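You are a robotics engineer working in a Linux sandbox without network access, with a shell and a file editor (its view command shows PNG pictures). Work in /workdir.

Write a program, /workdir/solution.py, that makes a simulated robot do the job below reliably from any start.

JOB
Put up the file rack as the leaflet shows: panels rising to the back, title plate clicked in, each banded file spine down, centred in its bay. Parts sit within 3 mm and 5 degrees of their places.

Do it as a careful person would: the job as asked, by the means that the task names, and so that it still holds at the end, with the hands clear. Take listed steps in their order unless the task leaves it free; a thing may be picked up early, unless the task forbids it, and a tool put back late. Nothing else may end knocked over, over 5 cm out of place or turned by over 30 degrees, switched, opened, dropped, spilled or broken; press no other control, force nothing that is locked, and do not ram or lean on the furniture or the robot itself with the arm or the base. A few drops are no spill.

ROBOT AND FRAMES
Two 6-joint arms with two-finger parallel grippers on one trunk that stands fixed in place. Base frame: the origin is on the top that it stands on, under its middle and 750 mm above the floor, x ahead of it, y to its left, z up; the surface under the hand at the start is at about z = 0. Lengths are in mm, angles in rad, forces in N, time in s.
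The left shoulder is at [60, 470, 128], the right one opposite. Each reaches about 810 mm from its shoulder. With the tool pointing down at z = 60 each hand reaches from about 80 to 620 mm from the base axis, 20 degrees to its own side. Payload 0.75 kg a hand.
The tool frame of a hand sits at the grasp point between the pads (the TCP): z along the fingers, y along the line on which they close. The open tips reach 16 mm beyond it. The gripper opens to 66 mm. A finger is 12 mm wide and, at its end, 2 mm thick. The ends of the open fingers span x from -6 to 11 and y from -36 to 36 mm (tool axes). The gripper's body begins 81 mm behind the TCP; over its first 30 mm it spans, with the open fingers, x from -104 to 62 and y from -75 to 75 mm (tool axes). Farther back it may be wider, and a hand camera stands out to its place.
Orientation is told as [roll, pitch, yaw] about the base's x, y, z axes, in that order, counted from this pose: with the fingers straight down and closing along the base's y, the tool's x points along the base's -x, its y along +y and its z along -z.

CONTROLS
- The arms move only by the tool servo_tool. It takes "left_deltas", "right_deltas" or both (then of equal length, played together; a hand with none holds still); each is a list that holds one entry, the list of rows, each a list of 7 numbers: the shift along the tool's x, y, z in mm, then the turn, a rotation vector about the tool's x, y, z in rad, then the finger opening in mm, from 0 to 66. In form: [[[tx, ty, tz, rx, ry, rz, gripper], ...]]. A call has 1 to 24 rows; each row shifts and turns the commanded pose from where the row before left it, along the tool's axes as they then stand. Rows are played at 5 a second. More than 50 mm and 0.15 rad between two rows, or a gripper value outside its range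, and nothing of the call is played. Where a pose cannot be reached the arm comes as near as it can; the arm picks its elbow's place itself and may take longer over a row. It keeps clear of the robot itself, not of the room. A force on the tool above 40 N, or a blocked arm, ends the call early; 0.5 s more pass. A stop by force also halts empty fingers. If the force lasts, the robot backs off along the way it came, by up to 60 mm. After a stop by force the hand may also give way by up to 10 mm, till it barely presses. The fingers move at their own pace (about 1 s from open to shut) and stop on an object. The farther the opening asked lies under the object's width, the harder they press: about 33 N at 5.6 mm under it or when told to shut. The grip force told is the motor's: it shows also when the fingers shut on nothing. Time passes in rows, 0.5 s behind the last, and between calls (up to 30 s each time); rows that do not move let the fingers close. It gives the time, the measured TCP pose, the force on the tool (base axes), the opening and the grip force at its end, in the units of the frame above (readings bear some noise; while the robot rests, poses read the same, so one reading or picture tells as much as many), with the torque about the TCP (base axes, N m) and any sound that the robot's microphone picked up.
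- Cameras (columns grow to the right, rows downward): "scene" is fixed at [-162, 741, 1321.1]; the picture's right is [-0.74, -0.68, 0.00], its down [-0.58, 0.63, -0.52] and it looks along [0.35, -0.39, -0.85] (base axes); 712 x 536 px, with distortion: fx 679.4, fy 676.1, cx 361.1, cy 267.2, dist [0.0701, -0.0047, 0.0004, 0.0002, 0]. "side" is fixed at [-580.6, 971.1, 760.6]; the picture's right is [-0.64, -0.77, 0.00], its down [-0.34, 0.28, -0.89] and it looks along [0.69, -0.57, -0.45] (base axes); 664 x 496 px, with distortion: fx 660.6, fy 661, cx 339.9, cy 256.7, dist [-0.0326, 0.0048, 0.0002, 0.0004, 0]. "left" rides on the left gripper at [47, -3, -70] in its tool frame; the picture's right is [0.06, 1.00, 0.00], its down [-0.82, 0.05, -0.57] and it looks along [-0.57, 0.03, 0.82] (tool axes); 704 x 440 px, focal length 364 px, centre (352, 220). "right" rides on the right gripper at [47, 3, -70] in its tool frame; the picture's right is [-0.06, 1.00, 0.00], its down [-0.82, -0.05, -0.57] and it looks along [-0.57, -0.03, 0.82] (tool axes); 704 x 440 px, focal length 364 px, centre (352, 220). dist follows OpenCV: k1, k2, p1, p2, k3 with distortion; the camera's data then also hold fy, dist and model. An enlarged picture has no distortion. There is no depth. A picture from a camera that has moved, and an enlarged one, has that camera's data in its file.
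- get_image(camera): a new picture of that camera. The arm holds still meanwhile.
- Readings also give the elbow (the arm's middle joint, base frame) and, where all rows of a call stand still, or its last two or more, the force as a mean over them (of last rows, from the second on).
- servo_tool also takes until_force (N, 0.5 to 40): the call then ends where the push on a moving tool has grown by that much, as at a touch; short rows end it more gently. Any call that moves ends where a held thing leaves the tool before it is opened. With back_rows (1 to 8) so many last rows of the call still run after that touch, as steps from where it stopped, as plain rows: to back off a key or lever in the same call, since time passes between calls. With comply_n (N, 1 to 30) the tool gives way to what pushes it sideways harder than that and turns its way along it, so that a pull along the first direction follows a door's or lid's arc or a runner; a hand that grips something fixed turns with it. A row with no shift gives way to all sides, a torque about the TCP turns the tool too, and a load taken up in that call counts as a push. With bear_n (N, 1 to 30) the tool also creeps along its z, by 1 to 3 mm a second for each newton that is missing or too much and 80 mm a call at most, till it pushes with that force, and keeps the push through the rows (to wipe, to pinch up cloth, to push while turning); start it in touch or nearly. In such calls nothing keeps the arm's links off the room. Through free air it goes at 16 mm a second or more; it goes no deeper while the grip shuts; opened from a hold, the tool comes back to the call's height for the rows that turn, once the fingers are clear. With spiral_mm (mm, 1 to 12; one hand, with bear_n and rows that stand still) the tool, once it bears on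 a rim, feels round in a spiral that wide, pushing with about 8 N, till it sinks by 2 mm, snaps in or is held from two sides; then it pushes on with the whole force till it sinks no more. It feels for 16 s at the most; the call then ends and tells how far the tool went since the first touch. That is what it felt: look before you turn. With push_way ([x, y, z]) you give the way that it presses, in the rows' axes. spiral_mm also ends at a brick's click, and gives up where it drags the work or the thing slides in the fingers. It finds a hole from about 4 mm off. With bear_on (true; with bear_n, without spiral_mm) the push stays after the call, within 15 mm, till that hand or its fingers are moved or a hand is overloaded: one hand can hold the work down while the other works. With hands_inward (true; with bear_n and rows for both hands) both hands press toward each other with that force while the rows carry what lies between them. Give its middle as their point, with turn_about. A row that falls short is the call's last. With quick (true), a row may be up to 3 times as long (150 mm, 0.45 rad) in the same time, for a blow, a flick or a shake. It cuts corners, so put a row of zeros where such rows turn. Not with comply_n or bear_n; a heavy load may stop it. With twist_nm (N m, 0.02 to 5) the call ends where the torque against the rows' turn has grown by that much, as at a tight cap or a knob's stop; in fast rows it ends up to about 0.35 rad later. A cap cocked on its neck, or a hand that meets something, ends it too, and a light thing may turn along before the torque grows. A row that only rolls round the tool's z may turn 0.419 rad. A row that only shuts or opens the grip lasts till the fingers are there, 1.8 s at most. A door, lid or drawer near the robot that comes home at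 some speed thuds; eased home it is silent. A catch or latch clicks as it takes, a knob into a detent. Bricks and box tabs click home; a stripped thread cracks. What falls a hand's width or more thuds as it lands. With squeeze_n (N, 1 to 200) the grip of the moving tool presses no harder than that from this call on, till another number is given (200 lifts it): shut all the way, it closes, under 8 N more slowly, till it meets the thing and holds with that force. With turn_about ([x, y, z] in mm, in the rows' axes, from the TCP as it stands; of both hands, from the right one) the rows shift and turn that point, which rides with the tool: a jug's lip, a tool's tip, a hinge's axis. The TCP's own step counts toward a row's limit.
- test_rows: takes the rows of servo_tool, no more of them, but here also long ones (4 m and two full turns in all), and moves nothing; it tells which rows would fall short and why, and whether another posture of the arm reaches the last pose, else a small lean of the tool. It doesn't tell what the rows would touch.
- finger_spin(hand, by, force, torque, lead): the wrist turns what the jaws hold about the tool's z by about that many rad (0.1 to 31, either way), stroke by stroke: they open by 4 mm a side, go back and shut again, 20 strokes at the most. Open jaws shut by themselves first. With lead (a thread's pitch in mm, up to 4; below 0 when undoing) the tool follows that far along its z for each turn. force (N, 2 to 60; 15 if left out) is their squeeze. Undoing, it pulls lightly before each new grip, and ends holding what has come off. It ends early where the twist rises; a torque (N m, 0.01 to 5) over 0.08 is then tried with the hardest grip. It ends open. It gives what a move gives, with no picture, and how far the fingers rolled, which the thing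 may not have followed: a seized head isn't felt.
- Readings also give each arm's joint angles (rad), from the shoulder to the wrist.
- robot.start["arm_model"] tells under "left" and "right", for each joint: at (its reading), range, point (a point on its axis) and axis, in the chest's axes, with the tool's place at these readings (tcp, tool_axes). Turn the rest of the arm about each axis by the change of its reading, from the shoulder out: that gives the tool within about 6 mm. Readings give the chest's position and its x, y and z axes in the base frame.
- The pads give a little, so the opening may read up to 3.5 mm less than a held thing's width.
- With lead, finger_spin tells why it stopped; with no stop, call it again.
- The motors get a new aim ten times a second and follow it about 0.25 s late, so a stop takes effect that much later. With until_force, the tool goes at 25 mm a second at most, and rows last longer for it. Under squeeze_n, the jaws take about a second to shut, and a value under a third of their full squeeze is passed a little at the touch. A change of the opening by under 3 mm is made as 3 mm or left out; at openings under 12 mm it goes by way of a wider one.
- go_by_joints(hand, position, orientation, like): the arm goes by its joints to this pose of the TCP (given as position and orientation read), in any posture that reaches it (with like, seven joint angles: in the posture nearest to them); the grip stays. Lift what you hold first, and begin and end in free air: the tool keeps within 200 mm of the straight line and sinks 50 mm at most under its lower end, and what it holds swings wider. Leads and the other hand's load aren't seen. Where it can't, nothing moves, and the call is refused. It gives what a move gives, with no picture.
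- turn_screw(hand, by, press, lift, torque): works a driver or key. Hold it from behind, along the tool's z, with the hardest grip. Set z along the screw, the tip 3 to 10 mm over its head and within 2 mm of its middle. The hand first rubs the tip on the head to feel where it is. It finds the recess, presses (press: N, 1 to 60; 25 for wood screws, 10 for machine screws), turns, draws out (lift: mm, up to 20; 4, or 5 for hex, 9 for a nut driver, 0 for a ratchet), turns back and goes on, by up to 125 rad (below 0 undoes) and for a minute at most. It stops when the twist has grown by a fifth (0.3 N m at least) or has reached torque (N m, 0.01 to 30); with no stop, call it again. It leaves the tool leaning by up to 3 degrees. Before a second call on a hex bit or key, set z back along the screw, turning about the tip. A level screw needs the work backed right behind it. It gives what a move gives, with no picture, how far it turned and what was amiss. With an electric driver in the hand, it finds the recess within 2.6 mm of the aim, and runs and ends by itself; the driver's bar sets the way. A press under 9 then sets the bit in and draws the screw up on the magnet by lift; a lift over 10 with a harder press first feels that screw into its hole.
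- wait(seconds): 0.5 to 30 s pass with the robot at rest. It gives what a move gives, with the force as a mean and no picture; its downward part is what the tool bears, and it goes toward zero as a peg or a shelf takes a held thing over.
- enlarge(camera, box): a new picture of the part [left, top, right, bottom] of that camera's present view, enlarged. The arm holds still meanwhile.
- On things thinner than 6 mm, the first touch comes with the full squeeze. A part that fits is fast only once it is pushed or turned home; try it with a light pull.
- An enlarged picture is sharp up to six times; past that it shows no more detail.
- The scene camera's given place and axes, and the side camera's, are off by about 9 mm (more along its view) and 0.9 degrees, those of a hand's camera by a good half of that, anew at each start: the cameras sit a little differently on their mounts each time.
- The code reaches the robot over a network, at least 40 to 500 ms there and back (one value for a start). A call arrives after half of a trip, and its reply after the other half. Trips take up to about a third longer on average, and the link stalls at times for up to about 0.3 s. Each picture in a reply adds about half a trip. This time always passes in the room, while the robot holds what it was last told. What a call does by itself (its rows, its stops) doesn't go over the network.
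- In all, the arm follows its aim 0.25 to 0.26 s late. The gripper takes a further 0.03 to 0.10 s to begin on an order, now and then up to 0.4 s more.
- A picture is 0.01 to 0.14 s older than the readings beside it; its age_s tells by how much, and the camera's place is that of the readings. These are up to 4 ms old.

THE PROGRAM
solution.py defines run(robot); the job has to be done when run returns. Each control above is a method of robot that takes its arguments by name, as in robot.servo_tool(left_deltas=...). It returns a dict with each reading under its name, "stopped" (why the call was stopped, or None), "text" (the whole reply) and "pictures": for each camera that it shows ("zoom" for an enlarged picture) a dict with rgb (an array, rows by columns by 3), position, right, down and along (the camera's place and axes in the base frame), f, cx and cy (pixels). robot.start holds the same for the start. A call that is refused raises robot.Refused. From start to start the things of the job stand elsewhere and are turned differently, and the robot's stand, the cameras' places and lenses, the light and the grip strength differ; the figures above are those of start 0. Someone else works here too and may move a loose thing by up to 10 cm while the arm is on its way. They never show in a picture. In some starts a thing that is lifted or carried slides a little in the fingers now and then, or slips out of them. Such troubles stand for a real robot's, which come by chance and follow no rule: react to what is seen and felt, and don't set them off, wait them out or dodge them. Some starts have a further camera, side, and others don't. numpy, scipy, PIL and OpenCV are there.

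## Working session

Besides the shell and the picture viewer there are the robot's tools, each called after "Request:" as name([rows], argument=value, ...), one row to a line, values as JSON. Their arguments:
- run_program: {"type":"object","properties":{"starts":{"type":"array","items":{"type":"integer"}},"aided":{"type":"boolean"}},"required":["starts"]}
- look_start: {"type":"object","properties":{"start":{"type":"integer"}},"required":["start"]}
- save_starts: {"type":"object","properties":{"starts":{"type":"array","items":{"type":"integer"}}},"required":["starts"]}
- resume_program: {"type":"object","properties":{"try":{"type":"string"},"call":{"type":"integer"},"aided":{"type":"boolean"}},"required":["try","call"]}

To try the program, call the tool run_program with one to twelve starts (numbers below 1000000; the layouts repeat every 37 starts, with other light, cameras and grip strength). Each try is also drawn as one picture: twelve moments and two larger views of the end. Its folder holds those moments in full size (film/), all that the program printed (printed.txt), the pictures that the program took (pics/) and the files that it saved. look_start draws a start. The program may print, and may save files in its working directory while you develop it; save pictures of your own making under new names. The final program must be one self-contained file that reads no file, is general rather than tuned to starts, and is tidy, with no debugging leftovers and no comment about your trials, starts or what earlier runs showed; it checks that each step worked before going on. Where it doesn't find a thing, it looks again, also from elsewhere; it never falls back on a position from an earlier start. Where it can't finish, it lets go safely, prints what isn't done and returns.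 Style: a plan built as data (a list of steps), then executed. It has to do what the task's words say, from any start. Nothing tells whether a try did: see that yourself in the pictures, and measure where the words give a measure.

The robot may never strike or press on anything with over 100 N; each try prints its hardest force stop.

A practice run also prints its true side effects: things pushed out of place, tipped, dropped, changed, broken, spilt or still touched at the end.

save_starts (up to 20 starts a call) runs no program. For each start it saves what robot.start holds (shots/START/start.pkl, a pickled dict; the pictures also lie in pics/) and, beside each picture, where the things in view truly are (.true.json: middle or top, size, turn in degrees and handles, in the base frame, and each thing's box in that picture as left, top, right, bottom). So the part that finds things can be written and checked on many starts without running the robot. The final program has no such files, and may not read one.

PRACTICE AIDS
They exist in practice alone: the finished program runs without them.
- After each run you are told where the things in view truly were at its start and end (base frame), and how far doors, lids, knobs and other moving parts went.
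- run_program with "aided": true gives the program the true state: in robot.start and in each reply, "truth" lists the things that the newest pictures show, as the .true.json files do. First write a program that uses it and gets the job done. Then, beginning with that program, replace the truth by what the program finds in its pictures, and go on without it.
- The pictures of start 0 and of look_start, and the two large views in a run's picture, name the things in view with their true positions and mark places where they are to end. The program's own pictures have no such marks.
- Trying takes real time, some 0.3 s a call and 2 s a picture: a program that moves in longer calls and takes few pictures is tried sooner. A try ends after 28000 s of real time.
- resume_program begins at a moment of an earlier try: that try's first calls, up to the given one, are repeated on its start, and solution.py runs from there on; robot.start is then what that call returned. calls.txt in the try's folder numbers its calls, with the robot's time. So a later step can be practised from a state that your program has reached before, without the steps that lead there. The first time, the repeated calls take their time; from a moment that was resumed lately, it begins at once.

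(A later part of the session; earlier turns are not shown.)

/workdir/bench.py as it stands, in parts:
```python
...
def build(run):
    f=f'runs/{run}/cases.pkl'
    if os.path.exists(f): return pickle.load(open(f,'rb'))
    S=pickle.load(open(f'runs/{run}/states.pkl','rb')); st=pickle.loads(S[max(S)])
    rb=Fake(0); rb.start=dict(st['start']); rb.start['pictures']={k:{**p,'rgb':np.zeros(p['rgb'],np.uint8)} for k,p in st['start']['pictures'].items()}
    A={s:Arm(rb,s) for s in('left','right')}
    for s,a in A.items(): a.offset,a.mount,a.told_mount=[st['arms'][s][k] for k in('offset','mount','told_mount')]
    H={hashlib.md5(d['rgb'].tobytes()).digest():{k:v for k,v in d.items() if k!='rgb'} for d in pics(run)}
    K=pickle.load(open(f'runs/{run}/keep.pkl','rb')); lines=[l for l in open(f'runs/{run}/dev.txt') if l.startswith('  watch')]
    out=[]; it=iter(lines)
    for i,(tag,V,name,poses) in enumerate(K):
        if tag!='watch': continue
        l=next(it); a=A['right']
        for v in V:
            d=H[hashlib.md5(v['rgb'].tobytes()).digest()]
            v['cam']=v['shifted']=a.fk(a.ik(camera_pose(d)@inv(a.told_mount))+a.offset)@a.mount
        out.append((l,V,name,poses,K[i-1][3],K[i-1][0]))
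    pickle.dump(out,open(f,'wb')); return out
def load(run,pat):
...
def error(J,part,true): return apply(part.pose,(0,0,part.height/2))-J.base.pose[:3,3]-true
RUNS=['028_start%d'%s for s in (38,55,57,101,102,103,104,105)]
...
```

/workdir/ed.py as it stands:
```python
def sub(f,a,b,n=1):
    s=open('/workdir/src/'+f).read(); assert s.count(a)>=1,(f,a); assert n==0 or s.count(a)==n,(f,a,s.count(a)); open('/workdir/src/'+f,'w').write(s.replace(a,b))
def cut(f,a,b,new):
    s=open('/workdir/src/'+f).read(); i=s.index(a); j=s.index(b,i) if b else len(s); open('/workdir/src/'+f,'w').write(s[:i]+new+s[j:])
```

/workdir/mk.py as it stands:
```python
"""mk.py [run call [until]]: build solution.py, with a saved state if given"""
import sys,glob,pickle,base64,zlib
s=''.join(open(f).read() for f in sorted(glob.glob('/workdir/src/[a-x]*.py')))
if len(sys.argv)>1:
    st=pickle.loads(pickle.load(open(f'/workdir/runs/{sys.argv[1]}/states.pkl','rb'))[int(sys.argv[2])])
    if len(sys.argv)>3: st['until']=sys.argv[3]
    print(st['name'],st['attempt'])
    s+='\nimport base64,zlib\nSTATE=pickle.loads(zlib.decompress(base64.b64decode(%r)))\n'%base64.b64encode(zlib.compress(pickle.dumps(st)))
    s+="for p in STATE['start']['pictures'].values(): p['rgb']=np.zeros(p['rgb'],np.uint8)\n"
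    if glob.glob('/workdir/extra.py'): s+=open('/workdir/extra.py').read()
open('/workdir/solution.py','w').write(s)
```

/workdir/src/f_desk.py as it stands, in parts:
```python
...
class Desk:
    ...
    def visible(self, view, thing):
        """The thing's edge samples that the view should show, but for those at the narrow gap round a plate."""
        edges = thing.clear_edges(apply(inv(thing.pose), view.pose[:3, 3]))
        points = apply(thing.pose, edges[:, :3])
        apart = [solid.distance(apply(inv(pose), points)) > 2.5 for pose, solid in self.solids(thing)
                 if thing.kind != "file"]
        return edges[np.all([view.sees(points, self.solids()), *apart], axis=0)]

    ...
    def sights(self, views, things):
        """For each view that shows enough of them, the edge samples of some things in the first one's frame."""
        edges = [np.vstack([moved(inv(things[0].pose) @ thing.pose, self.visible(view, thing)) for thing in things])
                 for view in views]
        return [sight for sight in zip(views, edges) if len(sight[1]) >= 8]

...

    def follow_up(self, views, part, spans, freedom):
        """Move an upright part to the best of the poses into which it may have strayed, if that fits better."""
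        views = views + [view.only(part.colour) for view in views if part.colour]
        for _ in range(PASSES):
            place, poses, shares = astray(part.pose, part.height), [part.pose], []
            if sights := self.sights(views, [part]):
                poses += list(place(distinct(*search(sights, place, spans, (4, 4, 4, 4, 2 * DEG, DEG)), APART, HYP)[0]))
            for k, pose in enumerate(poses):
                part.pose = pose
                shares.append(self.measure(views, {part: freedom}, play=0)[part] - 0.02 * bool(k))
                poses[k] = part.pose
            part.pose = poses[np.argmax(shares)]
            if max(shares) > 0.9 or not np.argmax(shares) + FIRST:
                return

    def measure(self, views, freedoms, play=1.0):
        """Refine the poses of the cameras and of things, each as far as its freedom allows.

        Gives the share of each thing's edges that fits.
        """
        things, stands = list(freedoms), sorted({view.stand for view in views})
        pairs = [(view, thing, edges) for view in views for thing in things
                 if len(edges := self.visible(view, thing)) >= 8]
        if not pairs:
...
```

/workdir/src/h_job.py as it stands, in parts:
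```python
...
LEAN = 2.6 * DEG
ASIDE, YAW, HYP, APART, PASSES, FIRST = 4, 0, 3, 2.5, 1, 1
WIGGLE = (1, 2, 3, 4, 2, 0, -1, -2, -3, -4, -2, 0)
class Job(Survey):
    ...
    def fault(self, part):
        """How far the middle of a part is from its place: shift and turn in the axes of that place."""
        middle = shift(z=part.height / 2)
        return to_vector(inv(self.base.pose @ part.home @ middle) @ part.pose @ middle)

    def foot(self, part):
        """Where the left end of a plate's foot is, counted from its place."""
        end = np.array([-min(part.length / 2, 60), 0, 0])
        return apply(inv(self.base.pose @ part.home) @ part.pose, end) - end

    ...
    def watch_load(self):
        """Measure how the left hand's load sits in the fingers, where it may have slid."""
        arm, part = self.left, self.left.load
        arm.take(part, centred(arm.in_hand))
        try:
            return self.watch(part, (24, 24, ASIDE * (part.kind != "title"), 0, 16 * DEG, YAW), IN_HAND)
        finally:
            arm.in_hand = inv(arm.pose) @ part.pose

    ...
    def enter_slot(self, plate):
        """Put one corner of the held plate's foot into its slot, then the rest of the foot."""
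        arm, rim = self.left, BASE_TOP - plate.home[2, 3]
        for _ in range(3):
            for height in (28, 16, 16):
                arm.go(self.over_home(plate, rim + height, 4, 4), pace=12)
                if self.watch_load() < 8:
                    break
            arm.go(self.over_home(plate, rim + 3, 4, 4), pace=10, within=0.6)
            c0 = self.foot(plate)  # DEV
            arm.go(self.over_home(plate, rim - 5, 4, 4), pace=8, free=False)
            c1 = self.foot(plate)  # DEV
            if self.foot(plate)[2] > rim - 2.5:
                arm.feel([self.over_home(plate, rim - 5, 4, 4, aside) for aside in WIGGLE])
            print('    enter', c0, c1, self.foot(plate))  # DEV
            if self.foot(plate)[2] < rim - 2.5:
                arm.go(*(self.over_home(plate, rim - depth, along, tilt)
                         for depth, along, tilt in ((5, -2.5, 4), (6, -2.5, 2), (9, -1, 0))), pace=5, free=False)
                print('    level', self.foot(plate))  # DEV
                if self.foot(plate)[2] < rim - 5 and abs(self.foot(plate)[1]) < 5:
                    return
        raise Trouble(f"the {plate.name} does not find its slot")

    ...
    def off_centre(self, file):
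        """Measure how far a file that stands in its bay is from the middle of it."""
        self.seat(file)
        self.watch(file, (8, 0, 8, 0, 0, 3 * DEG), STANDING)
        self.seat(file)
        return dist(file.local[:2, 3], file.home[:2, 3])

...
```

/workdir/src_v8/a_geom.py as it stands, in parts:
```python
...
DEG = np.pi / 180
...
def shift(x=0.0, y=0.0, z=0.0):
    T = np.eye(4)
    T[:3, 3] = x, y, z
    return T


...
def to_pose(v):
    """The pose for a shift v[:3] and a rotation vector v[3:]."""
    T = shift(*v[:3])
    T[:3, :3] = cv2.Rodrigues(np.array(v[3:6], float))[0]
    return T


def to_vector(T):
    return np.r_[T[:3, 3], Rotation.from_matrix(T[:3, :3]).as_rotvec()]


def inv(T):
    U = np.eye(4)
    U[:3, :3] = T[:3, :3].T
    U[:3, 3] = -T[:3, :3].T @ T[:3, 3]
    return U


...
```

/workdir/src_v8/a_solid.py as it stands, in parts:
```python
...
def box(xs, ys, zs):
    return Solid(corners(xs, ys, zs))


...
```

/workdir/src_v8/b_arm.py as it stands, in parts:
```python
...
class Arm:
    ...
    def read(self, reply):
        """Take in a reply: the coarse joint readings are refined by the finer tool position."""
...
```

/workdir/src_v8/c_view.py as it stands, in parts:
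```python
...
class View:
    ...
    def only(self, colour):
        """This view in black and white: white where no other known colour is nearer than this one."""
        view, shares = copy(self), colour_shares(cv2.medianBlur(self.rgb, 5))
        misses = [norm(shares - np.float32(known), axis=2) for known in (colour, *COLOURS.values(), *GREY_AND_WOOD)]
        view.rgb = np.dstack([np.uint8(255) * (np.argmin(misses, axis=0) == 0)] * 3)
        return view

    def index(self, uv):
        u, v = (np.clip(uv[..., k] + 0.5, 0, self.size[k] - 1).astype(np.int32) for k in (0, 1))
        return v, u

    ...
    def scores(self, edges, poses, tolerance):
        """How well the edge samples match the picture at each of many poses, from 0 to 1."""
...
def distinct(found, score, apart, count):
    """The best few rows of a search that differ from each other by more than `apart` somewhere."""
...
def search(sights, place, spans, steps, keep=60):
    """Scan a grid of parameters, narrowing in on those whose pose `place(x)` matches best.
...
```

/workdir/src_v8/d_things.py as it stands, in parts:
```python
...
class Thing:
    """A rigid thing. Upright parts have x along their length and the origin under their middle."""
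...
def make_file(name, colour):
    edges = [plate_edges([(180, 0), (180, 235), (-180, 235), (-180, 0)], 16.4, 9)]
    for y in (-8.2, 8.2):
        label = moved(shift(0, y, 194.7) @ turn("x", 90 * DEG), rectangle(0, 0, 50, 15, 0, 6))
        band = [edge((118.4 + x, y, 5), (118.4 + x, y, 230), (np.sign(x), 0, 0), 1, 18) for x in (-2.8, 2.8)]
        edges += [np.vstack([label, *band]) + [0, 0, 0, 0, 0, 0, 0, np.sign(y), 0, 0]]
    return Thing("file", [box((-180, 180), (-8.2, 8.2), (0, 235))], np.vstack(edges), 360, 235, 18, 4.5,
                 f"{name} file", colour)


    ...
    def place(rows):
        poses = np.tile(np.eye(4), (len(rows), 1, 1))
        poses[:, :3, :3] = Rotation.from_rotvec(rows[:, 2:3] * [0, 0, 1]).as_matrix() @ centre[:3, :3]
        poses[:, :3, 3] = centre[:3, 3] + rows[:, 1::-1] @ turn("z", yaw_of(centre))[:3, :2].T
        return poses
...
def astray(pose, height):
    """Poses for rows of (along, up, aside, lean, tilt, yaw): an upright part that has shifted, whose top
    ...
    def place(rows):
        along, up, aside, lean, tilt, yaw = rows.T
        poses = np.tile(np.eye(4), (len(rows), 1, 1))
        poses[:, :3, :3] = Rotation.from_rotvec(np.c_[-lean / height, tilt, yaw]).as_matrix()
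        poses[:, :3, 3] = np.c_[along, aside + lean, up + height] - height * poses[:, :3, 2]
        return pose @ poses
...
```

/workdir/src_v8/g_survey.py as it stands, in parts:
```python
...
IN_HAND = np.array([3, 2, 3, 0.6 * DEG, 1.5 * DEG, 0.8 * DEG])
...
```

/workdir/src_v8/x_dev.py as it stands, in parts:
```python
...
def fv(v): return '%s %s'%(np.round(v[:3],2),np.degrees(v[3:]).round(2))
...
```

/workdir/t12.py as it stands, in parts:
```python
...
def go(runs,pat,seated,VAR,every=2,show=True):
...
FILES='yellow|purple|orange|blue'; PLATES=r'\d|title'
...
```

```bash
cd /workdir; cat > t19.py <<'E'
from bench import *
rng=np.random.default_rng(1)
for run,pat,kk in (('029_start102','110',0),('029_start102','110',1),('029_start104','170',1),('029_start104','90',0)):
    J,part,V,true,e0,l=list(load(run,pat))[kk]
    J.left.load=part; J.left.in_hand=np.eye(4); J.left.take=lambda *a:0
    dev.NOTE=lambda *a:0
    with suppress(Trouble): J.watch_load()
    good=part.pose; print(run,pat,error(J,part,true),fv(J.fault(part)),[ (len(J.visible(v,part)),round(v.f)) for v in V])
    for n in range(4):
        h=shift(z=part.height)
        d=h@to_pose(np.r_[rng.normal()*4,rng.normal()*2,rng.normal()*3,rng.normal()*.4*DEG,rng.normal()*2*DEG,rng.normal()*.7*DEG])@inv(h)
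        part.pose=good@d
        S=J.sights(V,[part]); place=astray(part.pose,part.height)
        f,s=distinct(*search(S,place,(24,24,4,0,16*DEG,0),(4,4,4,4,2*DEG,DEG)),2.5,3)
        g=np.mean([v.scores(e,good[None],.6) for v,e in S])
        print('  pert',fv(to_vector(d)),'score at good %.2f'%g)
        for P,sc in zip(place(f),s):
            part.pose=P; a=fv(to_vector(inv(good)@P)); sh=J.measure(V,{part:IN_HAND},play=0)[part]
            print('      %.2f'%sc,a,'->',fv(to_vector(inv(good)@part.pose)),'%.2f'%sh)
E
python t19.py
```

```text
029_start102 110 [ 0.74 -0.05  1.08] [-2.03  1.78 53.13] [-0.38 -4.3  -0.55] [(86, 856), (67, 803), (63, 1104), (63, 662)]
  pert [-2.09  0.63  1.05] [-0.52  1.81  0.31] score at good 0.78
      0.64 [ 0.76 -1.35  1.05] [-0.52 -0.19  0.32] -> [ 0.02 -0.1   0.05] [-0.07  0.01 -0.02] 0.92
      0.60 [-3.2  -1.37  1.14] [-0.52  0.31  0.32] -> [-4.16 -1.78  2.22] [-0.35  1.15  1.01] 0.92
      0.60 [ 0.88 -1.35  0.98] [-0.52  1.31  0.31] -> [ 0.01 -0.1   0.05] [-0.07  0.03 -0.02] 0.92
  pert [-2.26  1.39  1.09] [0.12 0.06 0.38] score at good 0.78
      0.66 [ 0.71 -0.59  0.09] [ 0.12 -0.44  0.38] -> [ 0.02 -0.09  0.05] [-0.07  0.01 -0.02] 0.92
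      0.58 [-3.24 -0.62  1.09] [0.12 0.06 0.38] -> [-4.15 -1.78  2.23] [-0.34  1.16  1.01] 0.92
      0.58 [-0.12 -0.6   1.13] [0.11 1.56 0.38] -> [ 0.01 -0.1   0.05] [-0.07  0.03 -0.02] 0.91
  pert [-3.1   0.13 -1.45] [ 0.24  0.08 -0.2 ] score at good 0.78
      0.69 [-0.09  0.12  0.55] [ 0.24  0.08 -0.2 ] -> [ 0.02 -0.09  0.04] [-0.06  0.01 -0.02] 0.92
      0.62 [-2.18  0.13 -0.43] [ 0.24 -0.92 -0.21] -> [-3.25 -0.23  0.26] [-0.17 -0.15 -0.09] 0.83
      0.56 [-1.94  0.13 -2.38] [ 0.24  2.08 -0.2 ] -> [-1.85 -0.13 -2.32] [-0.06  2.65 -0.01] 0.83
  pert [-8.09 -0.76  0.14] [-0.11  2.59  0.7 ] score at good 0.78
      0.63 [-1.17 -0.67  0.86] [-0.1   1.09  0.71] -> [-2.12 -1.61  1.54] [-0.22  1.71  1.02] 0.95
      0.60 [-4.11 -1.7   2.  ] [-0.1   1.09  0.71] -> [-4.16 -1.78  2.22] [-0.34  1.17  1.01] 0.92
      0.58 [ 1.82 -0.63  0.73] [-0.1   1.09  0.71] -> [-1.02 -1.61  1.65] [-0.25  1.8   1.02] 0.87
029_start102 110 [ 0.17 -0.54  1.59] [ 3.35  2.11 53.54] [ 0.14 -6.93 -1.1 ] [(86, 847), (68, 796), (65, 1104), (63, 662)]
  pert [-11.66  -4.1   -0.52] [-0.17  0.43  0.15] score at good 0.80
      0.73 [ 0.28 -0.07 -0.62] [-0.17 -0.07  0.15] -> [ 0.03 -0.05  0.03] [-0.04 -0.02 -0.01] 0.96
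      0.60 [-0.55 -0.07  0.42] [-0.17  1.93  0.15] -> [ 0.02 -0.05  0.03] [-0.03  0.01 -0.  ] 0.95
      0.59 [ 9.37 -0.04  0.31] [-0.17  0.93  0.15] -> [10.02  0.07 -0.  ] [0.05 0.33 0.31] 0.89
  pert [ 5.98 -0.67 -1.09] [0.82 1.29 0.46] score at good 0.79
      0.63 [-0.08  0.27  0.07] [0.82 0.29 0.46] -> [ 0.03 -0.05  0.02] [-0.03 -0.02 -0.  ] 0.95
      0.51 [-4.08  0.24  0.16] [0.82 0.29 0.46] -> [-3.42 -0.2   0.26] [-0.11 -0.17 -0.05] 0.90
      0.51 [-0.97  0.29 -1.91] [0.81 2.29 0.47] -> [ 0.02 -0.05  0.03] [-0.02  0.    0.  ] 0.95
  pert [ 2.66 -3.23  0.6 ] [ 0.04 -2.45 -0.48] score at good 0.80
      0.64 [-0.07  0.79 -0.41] [ 0.05  0.05 -0.48] -> [ 0.03 -0.05  0.02] [-0.03 -0.02 -0.01] 0.95
      0.60 [-1.15  0.8  -0.52] [ 0.05 -0.95 -0.48] -> [ 0.02 -0.05  0.04] [-0.04 -0.02 -0.01] 0.96
      0.54 [-1.22  0.8  -1.56] [ 0.04 -2.45 -0.48] -> [-3.41 -0.21  0.28] [-0.12 -0.19 -0.06] 0.89
  pert [-0.42 -1.82 -0.29] [ 0.04  0.07 -0.35] score at good 0.80
      0.73 [ 0.55  0.18 -0.29] [ 0.04 -0.43 -0.35] -> [ 0.04 -0.05  0.03] [-0.03 -0.03 -0.01] 0.96
      0.64 [-0.53  0.18 -0.26] [ 0.03 -1.43 -0.35] -> [ 0.03 -0.06  0.04] [-0.04 -0.03 -0.01] 0.96
      0.58 [-1.25  0.19  0.77] [ 0.04  2.07 -0.35] -> [ 0.02 -0.05  0.03] [-0.03 -0.   -0.01] 0.95
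029_start104 170 [0.9 0.1 0.9] [-1.19 -2.12 51.91] [-0.13 -3.83  0.39] [(117, 643), (72, 672), (94, 796), (35, 656)]
  pert [-1.97  0.82  1.02] [-0.33  1.46 -0.35] score at good 0.65
      0.58 [ 0.45 -0.2   0.02] [-0.33 -0.04 -0.35] -> [-0.01  0.03 -0.01] [ 0.   -0.01  0.03] 0.95
      0.56 [-1.08  0.81 -0.9 ] [-0.33 -0.54 -0.35] -> [ 0.01  0.03 -0.02] [-0.   -0.02  0.03] 0.95
      0.48 [-1.14  1.8  -1.77] [-0.34 -1.54 -0.34] -> [ 0.    0.03 -0.03] [-0.01 -0.02  0.02] 0.95
  pert [10.92 -2.18  2.9 ] [-0.01 -2.5  -0.22] score at good 0.66
      0.60 [-1.34  0.87 -0.47] [-0.    0.   -0.22] -> [ 0.    0.03 -0.02] [ 0.   -0.01  0.03] 0.95
      0.55 [ 0.12 -0.14  0.66] [-0.    0.5  -0.22] -> [ 0.    0.03 -0.01] [ 0.   -0.01  0.03] 0.95
      0.53 [-1.33  1.87 -1.58] [-0.01 -1.   -0.22] -> [-0.    0.04 -0.03] [-0.   -0.02  0.03] 0.95
  pert [-0.97 -0.77 -2.94] [-0.44  0.4  -0.33] score at good 0.65
      0.57 [-0.46  0.26  0.06] [-0.44 -0.1  -0.32] -> [-0.01  0.03 -0.01] [-0.   -0.01  0.03] 0.95
      0.53 [-1.98  1.26 -0.92] [-0.45 -0.6  -0.32] -> [ 0.01  0.02 -0.01] [-0.   -0.02  0.03] 0.95
      0.47 [-0.43 -0.75  0.07] [-0.44  0.9  -0.33] -> [ 0.01  0.03 -0.01] [ 0.   -0.01  0.03] 0.95
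  pert [-6.32  1.83 -4.79] [ 0.1   2.45 -0.21] score at good 0.65
      0.59 [ 0.3  -0.2   0.09] [ 0.1  -0.05 -0.21] -> [ 0.01  0.03 -0.02] [ 0.   -0.01  0.03] 0.95
      0.53 [-1.25  0.81 -0.77] [ 0.1  -0.55 -0.21] -> [ 0.01  0.03 -0.02] [-0.   -0.02  0.03] 0.95
      0.50 [ 0.33 -0.2  -0.02] [ 0.1   0.95 -0.21] -> [ 0.    0.03 -0.01] [ 0.01 -0.01  0.03] 0.95
029_start104 90 [0.3  0.95 0.65] [ 2.45 -2.67 52.69] [ 0.46 -3.76  0.38] [(52, 818), (52, 664), (66, 1086), (66, 662)]
  pert [-2.15  2.06  0.77] [ 0.36 -0.69 -1.04] score at good 0.74
      0.52 [-2.58  1.08 -1.23] [ 0.35 -1.69 -1.04] -> [-2.41  0.6  -0.98] [-0.   -1.65 -1.06] 0.84
      0.49 [ 2.21  0.99 -1.15] [ 0.34 -2.19 -1.04] -> [-0.01  0.02 -0.1 ] [-0.08 -0.05 -0.05] 0.99
      0.48 [ 2.56 -1.03  1.81] [ 0.35 -1.19 -1.04] -> [ 0.04  0.01 -0.02] [-0.01 -0.03 -0.04] 1.00
  pert [ 4.68 -0.81  2.47] [ 0.08 -3.26 -0.84] score at good 0.75
      0.56 [-1.48  0.29 -0.85] [ 0.09 -1.76 -0.84] -> [-2.32  0.58 -0.93] [ 0.01 -1.66 -1.02] 0.83
      0.54 [ 1.59  1.25 -1.68] [ 0.09 -1.76 -0.84] -> [-0.05  0.03 -0.17] [-0.13 -0.03 -0.06] 0.99
      0.52 [ 1.81 -0.76  1.39] [ 0.1  -0.76 -0.83] -> [ 0.    0.01 -0.05] [-0.04 -0.02 -0.04] 0.99
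  pert [ 2.14  1.35 -1.91] [-0.    0.89  0.33] score at good 0.77
      0.69 [-0.27  0.34 -0.86] [ 0.   -0.11  0.33] -> [-0.05  0.02 -0.12] [-0.09 -0.01 -0.03] 0.99
      0.59 [0.39 0.34 0.12] [-0.    1.39  0.33] -> [-0.05  0.02 -0.14] [-0.09  0.   -0.02] 0.99
      0.56 [ 6.71  1.38 -1.97] [ 0.   -0.11  0.33] -> [ 5.98  1.03 -1.69] [-0.35  0.34  0.27] 0.85
  pert [ 0.19  0.4  -0.22] [-0.1   2.11 -1.58] score at good 0.75
      0.51 [-2.78  0.48 -0.84] [-0.17 -2.39 -1.57] -> [-2.36  0.56 -0.9 ] [-0.01 -1.68 -1.06] 0.83
      0.50 [ 2.2   2.33 -3.02] [-0.17 -2.39 -1.57] -> [-0.08  0.05 -0.26] [-0.2  -0.04 -0.09] 0.98
      0.45 [ 3.48 -0.69  0.88] [-0.16 -1.89 -1.57] -> [ 0.04 -0.   -0.02] [-0.03 -0.04 -0.04] 0.99
```

```bash
cd /workdir; python - <<'E'
from ed import *
cut('f_desk.py','    def follow_up','    def measure','''    def follow_up(self, views, part, spans, freedom):
        """Move an upright part to the best of the poses into which it may have strayed, if that fits better."""
        views = views + [view.only(part.colour) for view in views if part.colour]
        for _ in range(PASSES):
            place, poses, merits = astray(part.pose, part.height), [part.pose], []
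            if not (sights := self.sights(views, [part])):
                return
            poses += list(place(distinct(*search(sights, place, spans, (4, 4, 4, 4, 2 * DEG, DEG)), APART, HYP)[0]))
            for k, pose in enumerate(poses):
                part.pose = pose
                share = self.measure(views, {part: freedom}, play=0)[part]
                score = np.mean([view.scores(edges, part.pose[None], 0.6) for view, edges in sights])
                merits.append(WS * share + WC * score - 0.02 * bool(k))
                poses[k] = part.pose
            part.pose = poses[np.argmax(merits)]
            if not np.argmax(merits):
                return

''')
sub('h_job.py','PASSES, FIRST = 4, 0, 3, 2.5, 1, 1','PASSES, WS, WC = 4, 0, 3, 2.5, 1, 1, 0')
E
cat > t18.py <<'E'
from t12 import *
R29=['029_start%d'%s for s in (101,102,104,105,55,110)]
if __name__=='__main__':
  h=int(sys.argv[1])
  go([R29[1+h]]*5,r'\d',False,{'share':{},'score':{'WS':0,'WC':1},'sum':{'WS':.5,'WC':1},'sum2':{'WS':.5,'WC':1,'PASSES':2}},every=1,show=1.9)
E
(timeout 575 python t18.py 0 > o0.txt 2>&1 & timeout 575 python t18.py 1 > o1.txt 2>&1; wait); cat o0.txt o1.txt
```

```text
102 110  [-0.7  0.6  2.8] sh 0.97/0.84  [-0.7  0.6  2.8] 0.97/0.84 5.1s |  [ 0.7 -0.   1.1] 0.98/0.94 5.9s |  [ 0.7 -0.   1.1] 0.98/0.94 4.5s |  [ 0.7 -0.   1.1] 0.98/0.94 6.5s
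102 110  [-0.9  2.6 -3.6] sh 0.95/0.79  [-1.4 -5.4  4.4] 0.95/0.78 5.9s |  [-1.4 -5.4  4.4] 0.95/0.78 3.4s |  [-1.4 -5.4  4.4] 0.95/0.78 4.3s |  [-2.2 -6.3  5.7] 0.95/0.81 5.8s
102 110  [-0.7  0.6  2.8] sh 0.97/0.84 [ -2.4   0.7 -10.7] 0.97/0.65 3.3s | [ -2.  -16.2   5.4] 0.97/0.70 4.7s | [ -2.  -16.2   5.4] 0.97/0.70 5.0s | [ -1.5 -16.1   5. ] 0.97/0.71 6.5s
102 110  [ 0.7 -0.8  1.2] sh 0.97/0.95  [-2.6  1.6  5.3] 0.90/0.72 3.6s |  [-2.6  1.6  5.3] 0.90/0.72 5.6s |  [-2.6  1.6  5.3] 0.90/0.72 4.5s | [ -2.8 -10.9   7.1] 0.93/0.75 6.5s
share 35 mean [ 0.04 -0.68  1.26] sd [0.82 1.   2.23] max [ 2.63  5.4  10.67] refused 2
score 35 mean [ 0.09 -1.18  1.67] sd [0.79 2.74 1.09] max [ 2.63 16.17  5.38] refused 2
sum 35 mean [ 0.09 -1.18  1.67] sd [0.79 2.74 1.09] max [ 2.63 16.17  5.38] refused 2
sum2 35 mean [ 0.08 -1.56  1.74] sd [0.83 3.16 1.34] max [ 2.79 16.09  7.09] refused 1
104 170  [ 1.  -0.8  1.2] sh 0.97/0.74  [ 6.4  5.7 -2.4] 0.97/0.66 4.0s |  [ 5.8  5.  -2.1] 0.97/0.60 4.1s |  [ 6.4  5.7 -2.4] 0.97/0.66 3.7s |  [ 6.3  5.6 -2.4] 0.97/0.67 5.6s
104 170  [ 1.  -0.8  1.2] sh 0.97/0.74 [  5.5   9.4 -10. ] 0.96/0.76 1.9s |  [ 5.3  9.3 -2. ] 0.97/0.77 1.2s |  [ 2.4  6.3 -0.4] 0.98/0.76 1.7s |  [ 2.4  6.3 -0.4] 0.98/0.75 4.3s
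share 30 mean [1.01 0.57 0.3 ] sd [1.35 1.98 2.03] max [6.4  9.35 9.96] refused 3
score 30 mean [0.98 0.55 0.6 ] sd [1.25 1.92 0.84] max [5.84 9.34 2.08] refused 2
sum 30 mean [0.91 0.47 0.62] sd [1.09 1.56 0.72] max [6.4  6.28 2.36] refused 3
sum2 30 mean [0.9  0.46 0.63] sd [1.08 1.55 0.72] max [6.34 6.27 2.36] refused 4
```

```bash
cd /workdir; cat > t18.py <<'E'
from t12 import *
R29=['029_start%d'%s for s in (101,102,104,105,55,110)]
if __name__=='__main__':
  h=int(sys.argv[1])
  go(R29,FILES,bool(h),{'share':{},'sum':{'WS':.5,'WC':1}},every=4 if h else 1,show=1.9)
E
(timeout 575 python t18.py 0 > o0.txt 2>&1 & timeout 575 python t18.py 1 > o1.txt 2>&1; wait); cat o0.txt o1.txt
```

```text
102 blu  [ 2.3 -0.5  0.6] sh 0.98/0.85  [ 2.5 -0.4  0.4] 0.97/0.85 7.3s |  [ 2.5 -0.4  0.4] 0.97/0.85 7.2s
104 yel  [ 2.6 -1.  -1.6] sh 0.88/0.92  [ 2.6 -1.  -1.6] 0.88/0.92 6.0s |  [ 2.6 -1.  -1.6] 0.88/0.92 6.8s
55 pur  [-1.1  0.2  2. ] sh 0.96/0.95  [-1.2  0.3  2. ] 0.95/0.95 4.3s |  [-1.2  0.3  2. ] 0.95/0.95 4.8s
110 pur  [-0.6 -0.7  2. ] sh 0.97/0.94  [-0.3 -0.6  1.9] 0.95/0.99 4.8s |  [-0.4 -0.6  1.9] 0.96/0.99 5.0s
110 blu     [0.4 0.1 0.4] sh 0.98/0.90  [-2.8  8.2 10.5] 0.98/0.81 4.6s |  [-2.8  8.2 10.5] 0.98/0.81 4.7s
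share 38 mean [0.36 0.01 0.74] sd [0.97 1.48 1.78] max [ 2.76  8.2  10.54] refused 0
sum 38 mean [0.37 0.01 0.73] sd [0.97 1.48 1.78] max [ 2.76  8.2  10.54] refused 0
share 26 mean [ 0.31  0.15 -0.52] sd [0.46 0.67 0.21] max [1.55 1.82 1.34] refused 0
sum 26 mean [ 0.31  0.15 -0.52] sd [0.46 0.67 0.21] max [1.55 1.82 1.34] refused 0
```

```bash
cd /workdir; python - <<'E'
import re,glob,numpy as np
np.set_printoptions(precision=2,suppress=True,linewidth=200)
R={}
for f in sorted(glob.glob('runs/029*/dev.txt')):
    L=open(f).read().split('\n'); seq=[]
    for i,l in enumerate(L):
        if re.match(r'  watch (yel|pur|ora|blu)',l) and 'lean' in l:
            released=not L[i-1].startswith('    down')
            v=[np.array(x.split(),float) for x in re.findall(r'\[([^\]]*)\]',l)]
            R.setdefault((l.split()[1],released),[]).append(np.r_[v[0][:2],v[1][:2],v[2][0],int(re.search(r' t(\d+)',l).group(1)), v[1][1]+v[0][0]])
for k,v in sorted(R.items()): v=np.array(v); print(k,len(v),v.mean(0),v.std(0))
E
grep -h -A8 '"name": "blue banded' shots/0/pics/000_scene.true.json | head -30
```

```text
('blue', False) 13 [ 0.72  0.48 -0.61 -0.48 -0.16  0.69  0.24] [0.64 0.63 0.7  0.61 0.22 0.46 0.8 ]
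('blue', True) 6 [ 0.45  0.28 -0.24 -1.62  0.54  0.   -1.17] [0.77 0.4  0.57 0.44 0.33 0.   0.7 ]
('orange', False) 17 [ 0.29  0.15 -0.69 -0.22 -0.09  0.53  0.07] [0.36 0.43 0.5  0.81 0.37 0.5  0.93]
('orange', True) 7 [ 0.16  0.3  -0.4  -1.72  0.47  0.   -1.57] [0.52 0.44 0.58 1.01 0.16 0.   0.9 ]
('purple', False) 22 [ 0.19  0.16 -0.37 -0.74 -0.21  0.64 -0.55] [0.43 0.48 0.81 0.78 0.23 0.48 0.83]
('purple', True) 8 [ 0.16  0.36 -0.41 -1.16  0.28  0.   -0.99] [0.29 0.44 0.43 0.88 0.11 0.   0.86]
('yellow', False) 14 [ 0.31 -0.24 -0.44  0.33 -0.05  0.14  0.64] [0.2  0.46 0.96 1.15 0.28 0.35 1.11]
('yellow', True) 6 [-0.02 -0.23 -0.42 -0.67  0.3   0.   -0.68] [0.21 0.29 0.48 0.69 0.12 0.   0.75]
{"time_s": 0.0, "things": [{"name": "slotted rack base", "centre": [317.0, 178.0, 14.0], "size": [240.0, 240.0, 28.0], "yaw": -89.0, "tilt": 0, "foot_top_z": [0.0, 28.0], "box": [297, 223, 450, 347]}, {"name": "lowest rack panel", "centre": [345.0, 486.0, 50.0], "size": [6.0, 150.0, 90.0], "yaw": -90.0, "tilt": 0, "foot_top_z": [5.0, 95.0], "box": [232, 340, 288, 399]}, {"name": "low rack panel", "centre": [345.0, 618.0, 60.0], "size": [6.0, 150.0, 110.0], "yaw": -90.0, "tilt": 0, "foot_top_z": [5.0, 115.0], "box": [178, 382, 239, 448]}, {"name": "medium rack panel", "centre": [345.0, 442.0, 70.0], "size": [6.0, 150.0, 130.0], "yaw": -90.0, "tilt": 0, "foot_top_z": [5.0, 135.0], "box": [246, 316, 304, 384]}, {"name": "tall rack panel", "centre": [345.0, 574.0, 80.0], "size": [6.0, 150.0, 150.0], "yaw": -90.0, "tilt": 0, "foot_top_z": [5.0, 155.0], "box": [191, 358, 256, 431]}, {"name": "tallest rack panel", "centre": [345.0, 536.0, 90.0], "size": [6.0, 150.0, 170.0], "yaw": -90.0, "tilt": 4, "foot_top_z": [5.0, 175.0], "box": [203, 341, 272, 415]}, {"name": "blue banded file", "centre":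 [373.0, -121.0, 126.0], "size": [18.0, 360.0, 235.0], "yaw": -80.0, "tilt": 0, "foot_top_z": [8.0, 243.0], "box": [376, 95, 532, 233]}, {"name": "orange banded file", "centre": [354.0, -15.0, 126.0], "size": [18.0, 360.0, 235.0], "yaw": -80.0, "tilt": 0, "foot_top_z": [8.0, 243.0], "box": [350, 126, 508, 266]}, {"name": "purple banded file", "centre": [383.0, -174.0, 126.0], "size": [18.0, 360.0, 235.0], "yaw": -80.0, "tilt": 0, "foot_top_z": [8.0, 243.0], "box": [389, 79, 543, 218]}, {"name": "yellow banded file", "centre": [363.0, -68.0, 126.0], "size": [18.0, 360.0, 235.0], "yaw": -80.0, "tilt": 0, "foot_top_z": [8.0, 243.0], "box": [364, 110, 520, 250]}, {"name": "title plate", "centre": [220.0, 530.0, 25.0], "size": [70.0, 6.0, 34.0], "yaw": -90.0, "tilt": 0, "foot_top_z": [8.0, 42.0], "box": [274, 415, 303, 447]}, {"name": "dusting cloth", "centre": [333.0, -418.0, 83.0], "corners": [[461.0, -401.0, 75.0], [323.0, -295.0, 93.0], [215.0, -435.0, 73.0], [338.0, -544.0, 86.0]], "top_z": 102.0, "own_corners": [[461.0, -401.0, 75.0], [450.0, -387.0, 80.0], [452.0, -384.0, 86.0], [452.0, -410.0, 91.0]], "lies_open": 0.27, "box": [485, 85, 580, 145]}, {"name": "black-spined folder cover", "centre": [411.0, -442.0, 63.0], "handles": [[307.0, -533.0, 63.0]], "moves": "turns", "axis": [-0.99, 0.14, 0.0], "pivot": [430.0, -333.0, 64.0], "now": -0.0, "shut_open": [0.0, 182.0], "box": [488, 44, 596, 166]}, {"name": "sky-blue folder cover", "centre": [433.0, -441.0, 71.0], "handles": [[331.0, -536.0, 71.0]], "moves": "turns", "axis": [-0.99, 0.13, 0.0], "pivot": [452.0, -335.0, 72.0], "now": -0.0, "shut_open": [0.0, 182.0], "box": [423, 39, 589, 150]}, {"name": "video adapter box flap", "centre": [319.0, -672.0, 118.0], "handles": [[317.0, -672.0, 112.0]], "moves": "turns", "axis":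 [0.28, 0.96, 0.0], "pivot": [317.0, -672.0, 130.0], "now": 0.0, "shut_open": [0.0, 165.0], "box": [583, 44, 619, 66]}, {"name": "sky-blue folder", "centre": [439.0, -428.0, 68.0], "size": [232.0, 372.0, 8.0], "yaw": -98.0, "tilt": 0, "foot_top_z": [64.0, 72.0], "box": [416, 42, 588, 152]}]}
```

```bash
cd /workdir; cat > t20.py <<'E'
from bench import *
R29=['029_start%d'%s for s in (101,102,104,105,55,110)]
VAR=[[(8.2,8.2),(9,8.2),(9,7.5)],[(9.5,8.0),(9.5,7.5),(10,7.5)]][int(sys.argv[1])]
R={v:[] for v in VAR}
E0=make_file('a',None).edges
for run in R29:
    L=open(f'runs/{run}/dev.txt').read().split('\n')
    for J,part,V,true,e0,l in load(run,'yel|pur|ora|blu'):
        i=L.index(l.rstrip('\n'))
        if 'lean' not in l or L[i-1].startswith('    down'): continue
        saved=[(t,t.local) for t in J.things]
        for var in VAR:
            E=E0.copy(); E[:,1]*=np.interp(E[:,2],(0,235),var)/8.2
            for f in J.files: f.edges=E
            for t,x in saved: t.local=x
            for v in V: v.error=np.eye(4)
            got=[]
            def note(tag,J,p,shares,views): got.append(np.r_[error(J,part,true),shares[part],J.fault(part)[3]/DEG])
            dev.NOTE=note
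            with suppress(Trouble): J.off_centre(part)
            R[var].append(got[0])
for k,E in R.items(): E=np.array(E); print(k,len(E),E.mean(0),E.std(0))
E
sed -i 's/PASSES, WS, WC = 4, 0, 3, 2.5, 1, 1, 0/PASSES, WS, WC = 4, 0, 3, 2.5, 1, .5, 1/' src/h_job.py
(timeout 575 python t20.py 0 > o0.txt 2>&1 & timeout 575 python t20.py 1 > o1.txt 2>&1; wait); cat o0.txt o1.txt
```

```text
(8.2, 8.2) 27 [ 0.16  0.18 -0.49  0.94  0.35] [0.54 0.48 0.14 0.06 0.25]
(9, 8.2) 27 [ 0.57  0.18 -0.48  0.94  0.16] [0.54 0.48 0.14 0.06 0.25]
(9, 7.5) 27 [ 0.32  0.18 -0.4   0.94  0.07] [0.54 0.48 0.08 0.06 0.25]
(9.5, 8.0) 27 [ 0.73  0.18 -0.47  0.94 -0.01] [0.54 0.48 0.13 0.06 0.25]
(9.5, 7.5) 27 [ 0.49  0.18 -0.46  0.94 -0.13] [0.55 0.48 0.13 0.06 0.24]
(10, 7.5) 27 [ 0.74  0.19 -0.46  0.94 -0.26] [0.54 0.48 0.13 0.06 0.25]
```

```bash
cd /workdir; python - <<'E'
from ed import *
sub('d_things.py','''    return Thing("file", [box((-180, 180), (-8.2, 8.2), (0, 235))], np.vstack(edges), 360, 235, 18, 4.5,
                 f"{name} file", colour)''','''    edges = np.vstack(edges)
    edges[:, 1] *= np.interp(edges[:, 2], (0, 130), (1.09, 0.97))  # widest at the spine
    return Thing("file", [box((-180, 180), (-8.2, 8.2), (0, 235))], edges, 360, 235, 18, 4.5, f"{name} file", colour)''')
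cut('f_desk.py','    def follow_up','    def measure','''    def follow_up(self, views, part, spans, freedom):
        """Move an upright part to the best of the poses into which it may have strayed, if that fits better."""
        views = views + [view.only(part.colour) for view in views if part.colour]
        if not (sights := self.sights(views, [part])):
            return
        place, results = astray(part.pose, part.height), []
        found, _ = distinct(*search(sights, place, spans, (4, 4, 4, 4, 2 * DEG, DEG)), 2.5, 3)
        for k, pose in enumerate([part.pose, *place(found)]):
            part.pose = pose
            share = self.measure(views, {part: freedom}, play=0)[part]
            score = np.mean([view.scores(edges, part.pose[None], 0.6) for view, edges in sights])
            results.append((score + share / 2 - 0.02 * bool(k), part.pose))
        part.pose = max(results, key=lambda result: result[0])[1]

''')
sub('h_job.py','ASIDE, YAW, HYP, APART, PASSES, WS, WC = 4, 0, 3, 2.5, 1, .5, 1\n','')
sub('h_job.py','(24, 24, ASIDE * (part.kind != "title"), 0, 16 * DEG, YAW)','(24, 24, 4 * (part is not self.title), 0, 16 * DEG, 0)')
E
cat > t20.py <<'E'
from bench import *
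R29=['029_start%d'%s for s in (101,102,104,105,55,110)]
R=[]
for run in (R29,RUNS)[int(sys.argv[1])]:
    L=open(f'runs/{run}/dev.txt').read().split('\n')
    for J,part,V,true,e0,l in load(run,'yel|pur|ora|blu'):
        i=L.index(l.rstrip('\n'))
        if 'lean' not in l or L[i-1].startswith('    down') or ' t0' not in l: continue
        got=[]
        def note(tag,J,p,shares,views): e=error(J,part,true); got.append(np.r_[e,shares[part],J.fault(part)[3]/DEG,e[0]-J.fault(part)[3]*117.5])
        dev.NOTE=note
        with suppress(Trouble): J.off_centre(part)
        R.append(got[0])
E=np.array(R); print(len(E),E.mean(0),E.std(0),abs(E).max(0))
E
(timeout 575 python t20.py 0 > o0.txt 2>&1 & timeout 575 python t20.py 1 > o1.txt 2>&1; wait); cat o0.txt o1.txt
```

```text
27 [ 0.12  0.18 -0.44  0.94 -0.02  0.16] [0.53 0.48 0.13 0.06 0.23 0.37] [1.5  1.3  0.69 1.   0.51 0.93]
31 [ 0.16  0.04 -0.36  0.93 -0.    0.17] [0.49 0.65 0.18 0.06 0.18 0.46] [1.38 1.44 0.76 1.   0.38 0.88]
```

```bash
cd /workdir; sed -n '355,368p' runs/029_start55/calls.txt | cut -c1-260; grep -l "left the tool" runs/*/dev.txt runs/*/printed.txt; grep -h -B4 -A3 "left the tool" runs/02[4-8]*/dev.txt | cut -c1-200; ls runs | grep -c start; ls runs/029_start55
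```

```text
355 733.2 s servo_tool
356 735.3 s servo_tool
357 736.9 s servo_tool
358 739.0 s servo_tool
359 741.3 s servo_tool
360 751.1 s servo_tool
361 755.3 s servo_tool
362 759.3 s servo_tool
363 760.4 s servo_tool
364 761.6 s servo_tool
365 762.9 s servo_tool
366 765.2 s servo_tool
367 766.6 s servo_tool
368 768.0 s servo_tool
runs/024_start55/dev.txt
runs/024_start63/dev.txt
runs/026_start63/dev.txt
runs/028_start57/dev.txt
runs/029_start55/dev.txt
runs/024_start55/printed.txt
runs/024_start63/printed.txt
runs/026_start63/printed.txt
runs/028_start57/printed.txt
runs/029_start55/printed.txt
    in [ 0.97  0.03 -0.42]
  watch 110 mm sh 0.83/1.00 err [0.  0.3 1. ] t0 lean 0000 fault [ 0.67 -0.    1.04] [ 0.03 -0.36 -0.1 ]
== put in the 90 mm panel 0 194 377.7 28
  hover [1.] 90 mm  sh 0.00/1.00 err [-2.7  1.3 -0.5] t0
   #202 ['stopped in row 7 (left hand): the held thing left the tool; the commanded pose is now the measured one']
Could not put in the 90 mm panel: the left arm was stopped: stopped in row 7 (left hand): the held thing left the tool; the commanded pose is now the measured one.
== put in the 90 mm panel 1 206 401.1 29
  panels (0,) [0.75 0.56]
  found 90 mm  err [-69.3 -40.8  -7.2] t8
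--
  watch 170 mm sh 0.98/0.99 err [ 1.   0.2 -0. ] t0 lean 00000 fault [ 0.14  0.04 -0.04] [-0.01  0.26 -0.06]
  watch 150 mm sh 0.99/0.99 err [0.2 0.4 1. ] t0 lean 00000 fault [0.6  0.19 1.02] [-0.05  0.26 -0.  ]
== fetch the yellow file 0 271 484.8 35
  hover [0.98 0.98 0.98] yellow sh 0.00/0.98 err [-4.  -0.6  0.1] t0
   #285 ['stopped in row 7 (right hand): the held thing left the tool; the commanded pose is now the measured one']
Could not fetch the yellow file: the right arm was stopped: stopped in row 7 (right hand): the held thing left the tool; the commanded pose is now the measured one.
== fetch the yellow file 1 289 517.1 36
  files [0.08 0.06 0.01 0.05] [0.   0.69 0.79 0.75 0.84]
  found yellow err [20.1 -8.7  0.2] t0
--
  watch 130 mm sh 0.94/1.00 err [-0.3 -1.3  1.4] t0 lean 200 fault [ 1.16 -0.26  1.43] [ 0.13 -0.08  0.07]
== put in the 110 mm panel 0 153 287.3 24
  hover [1.] 110 mm sh 0.00/1.00 err [ 1.2 -1.4  0.1] t0
  post base sh 0.92/0.92 err [-1.7 -1.5]
   #165 ['heard: thud', 'stopped in row 8 (left hand): the held thing left the tool; the commanded pose is now the measured one']
Could not put in the 110 mm panel: the left arm was stopped: stopped in row 8 (left hand): the held thing left the tool; the commanded pose is now the measured one.
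== put in the 110 mm panel 1 169 316.8 25
  found 110 mm sh 0.00/0.80 err [53.4 80.8 32.2] t90
  hover [0.64] 110 mm sh 0.00/0.64 err [52.4 90.1 31.5] t90
--
  hover [1.   0.93 0.89] yellow sh 0.00/1.00 err [-1.3 -2.  -0.2] t0
    stand [ 3.52 -0.26  0.98] [-0.09 -0.7  -0.08]
== put in the yellow file 0 284 532.0 57
  hover [1.] yellow sh 0.00/1.00 err [0.  0.7 0.2] t0
   #295 ['stopped in row 7 (left hand): the held thing left the tool; the commanded pose is now the measured one']
Could not put in the yellow file: the left arm was stopped: stopped in row 7 (left hand): the held thing left the tool; the commanded pose is now the measured one.
== put in the yellow file 1 299 558.1 59
  desk yellow sh 0.00/0.90 err [ 0.8 -2.2 -0.5] t0
  hover [1.] yellow sh 0.00/1.00 err [ 0.8 -2.5  0.3] t0
77
calls.txt
cases.pkl
dev.txt
film
film.png
keep.pkl
pics
printed.txt
solution.py
states.pkl
```

```bash
cd /workdir; python - <<'E'
from ed import *
sub('h_job.py','if self.foot(plate)[2] < rim - 5 and','if self.foot(plate)[2] < rim - 6.5 and')
E
python mk.py; cat > rep.py <<'E'
"""rep.py run-prefix: summary of dev logs"""
import sys,glob,re,numpy as np
for f in sorted(glob.glob(f'/workdir/runs/{sys.argv[1]}*/dev.txt')):
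    L=open(f).read().split('\n'); print('#####',f.split('/')[-2],L[-2][:60],[l for l in L if l.startswith('==')][-1].split()[-3:])
    step=''; leans=[]
    for i,l in enumerate(L):
        if l.startswith('=='): step=l[3:]
        m=re.search(r'sh (\S+)/(\S+) err \[([^\]]*)\]',l); odd=l.startswith(('Could','Trace','Not')) or (l.startswith('   #') and 'snap' not in l)
        if m:
            e=np.array(m.group(3).split(),float); sp=float(m.group(2))
            odd=sp<.8 or (l.startswith('  watch') and (abs(e).max()>2.2 or float(m.group(1))<.8)) or abs(e).max()>9
        if l.startswith('    level'): odd=float(re.findall(r'\[([^\]]*)\]',l)[0].split()[2])>(13 if 'panel' in step else 5)
        if odd: print('  [%s]'%step[:28].replace('put in the ',''),l.strip()[:135])
        m=re.search(r'lean (\d{5})',l)
        if m and (not leans or leans[-1][1]!=m.group(1)): leans.append((step.replace('put in the ','')[:6],m.group(1)))
    print('  leans',leans,'downs',sum(l.startswith('    down') for l in L))
E
python rep.py 029
```

```text
##### 029_start101 The rack is put up. ['749', '1491.3', '265']
  [90 mm panel 0 209] level [-1.66  1.73 14.54]
  [90 mm panel 0 209] watch 90 mm  sh 0.87/0.48 err [-0.  -0.  -5.1] t9 lean 00009 fault [-4.62 -0.03  3.87] [ 0.01 -0.78 -0.01]
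  [90 mm panel 0 209] Could not put in the 90 mm panel: the 90 mm panel or the base is not where it should be.
  [90 mm panel 1 244] post base sh 0.72/0.72 err [ 3.1 -1.9]
  [90 mm panel 1 244] POST base sh 0.70/0.70 err [ 3.  -1.7]
  [orange file 0 535] post base sh 0.74/0.74 err [2.1 1.5]
  [orange file 0 535] Could not put in the orange file: the orange file does not stand in the middle of its bay.
  [orange file 1 614] post base sh 0.48/0.48 err [ 1.7 -0.2]
  leans [('90 mm ', '00009'), ('90 mm ', '00000')] downs 14
##### 029_start102 The rack is put up. ['694', '1351.3', '235']
  [make room for the files 0 47] room base sh 0.32/0.32 err [60.  40.5]
  [make room for the files 0 47] Could not make room for the files: the base is not where it was.
  [make room for the files 1 56] post base sh 0.24/0.24 err [60.9 40.2]
  [110 mm panel 0 18] watch 110 mm sh 0.97/0.84 err [-0.7  0.6  2.8] t4 fault [-2.7   0.35 54.85] [-0.6  -2.73  0.42]
  [110 mm panel 0 18] level [-3.81  1.53 16.56]
  [110 mm panel 0 18] watch 110 mm sh 0.95/0.79 err [-0.9  2.6 -3.6] t7 fault [ 0.2   1.07 48.35] [-0.27 -6.97 -0.22]
  [purple file 0 431] Could not put in the purple file: the purple file does not stand in the middle of its bay.
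  [blue file 0 646 1] watch blue f sh 0.98/0.85 err [ 2.3 -0.5  0.6] t0 fault [14.83 -1.42 38.1 ] [ 0.87 -0.01  0.26]
  leans [('90 mm ', '00200')] downs 12
##### 029_start104 The rack is put up. ['641', '1336.6', '228']
  [170 mm panel 0 67] watch 170 mm sh 0.97/0.74 err [ 1.  -0.8  1.2] t4 fault [-2.64 -1.04 52.16] [ 0.15 -3.34  0.18]
  [170 mm panel 0 67] Could not put in the 170 mm panel: the 170 mm panel or the base is not where it should be.
  [title plate 0 250] watch title  sh 0.93/1.00 err [ 1.5  2.5 -0.3] t4 fault [ 2.46  0.79 41.66] [ 0.28 -3.35  0.53]
  [yellow file 0 318] watch yellow sh 0.88/0.92 err [ 2.6 -1.  -1.6] t0 fault [21.2  -0.26 41.87] [-0.81  0.03 -0.2 ]
  [fetch the blue file 0 546 11] hover [0.77] blue f sh 0.00/0.77 err [-2.7  1.1  0.8] t0
  leans [('90 mm ', '00200'), ('title ', '00000')] downs 13
##### 029_start105 The rack is put up. ['570', '1143.5', '198']
  leans [('90 mm ', '00000')] downs 8
##### 029_start110 The rack is put up. ['575', '1264.5', '186']
  [title plate 0 225] post base sh 0.67/0.67 err [-3.4  1.1]
  [title plate 0 225] watch title  sh 0.99/0.98 err [ 3.9  7.8 -3.9] t4 fault [-1.78  5.1  39.08] [-0.88 -6.02 -2.14]
  [title plate 0 225] watch title  sh 0.80/1.00 err [ 0.5  3.2 -1.9] t2 fault [ 8.69 -4.07 33.13] [ 1.75 -2.22  2.53]
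  [straighten the panels 0 263 ] watch 170 mm sh 0.97/0.93 err [ 0.6  2.3 -0.2] t0 lean 00000 fault [-1.74  0.61 -0.15] [0.23 0.09 0.14]
  [yellow file 0 318] post base sh 0.75/0.75 err [-6.4 -0.2]
  [purple file 0 394] post base sh 0.73/0.73 err [-6.9 -1.2]
  [orange file 0 458] post base sh 0.69/0.69 err [-6.8 -1.4]
  [blue file 0 522 1] hover [0.98] blue f sh 0.00/0.98 err [ 4.6 -9.9 -0.5] t0
  [blue file 0 522 1] post base sh 0.66/0.66 err [-8.5 -0.1]
  leans [('90 mm ', '30000'), ('straig', '00000')] downs 6
##### 029_start55 The rack is put up. ['740', '1559.1', '234']
  [90 mm panel 0 212] watch 90 mm  sh 0.93/0.86 err [ 2.5  0.3 -2.6] t4 fault [-1.82  0.48 48.39] [ 0.17 -3.03  0.36]
  [90 mm panel 0 212] level [-1.22  1.22 15.19]
  [fetch the yellow file 0 349 ] #362 ['stopped in row 16 (right hand): the held thing left the tool; the commanded pose is now the measured one']
  [fetch the yellow file 0 349 ] Could not fetch the yellow file: the right arm was stopped: stopped in row 16 (right hand): the held thing left the tool; the commanded
  [purple file 0 449] Could not put in the purple file: the purple file does not stand in the middle of its bay.
  leans [('90 mm ', '30000'), ('straig', '00000')] downs 13
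```

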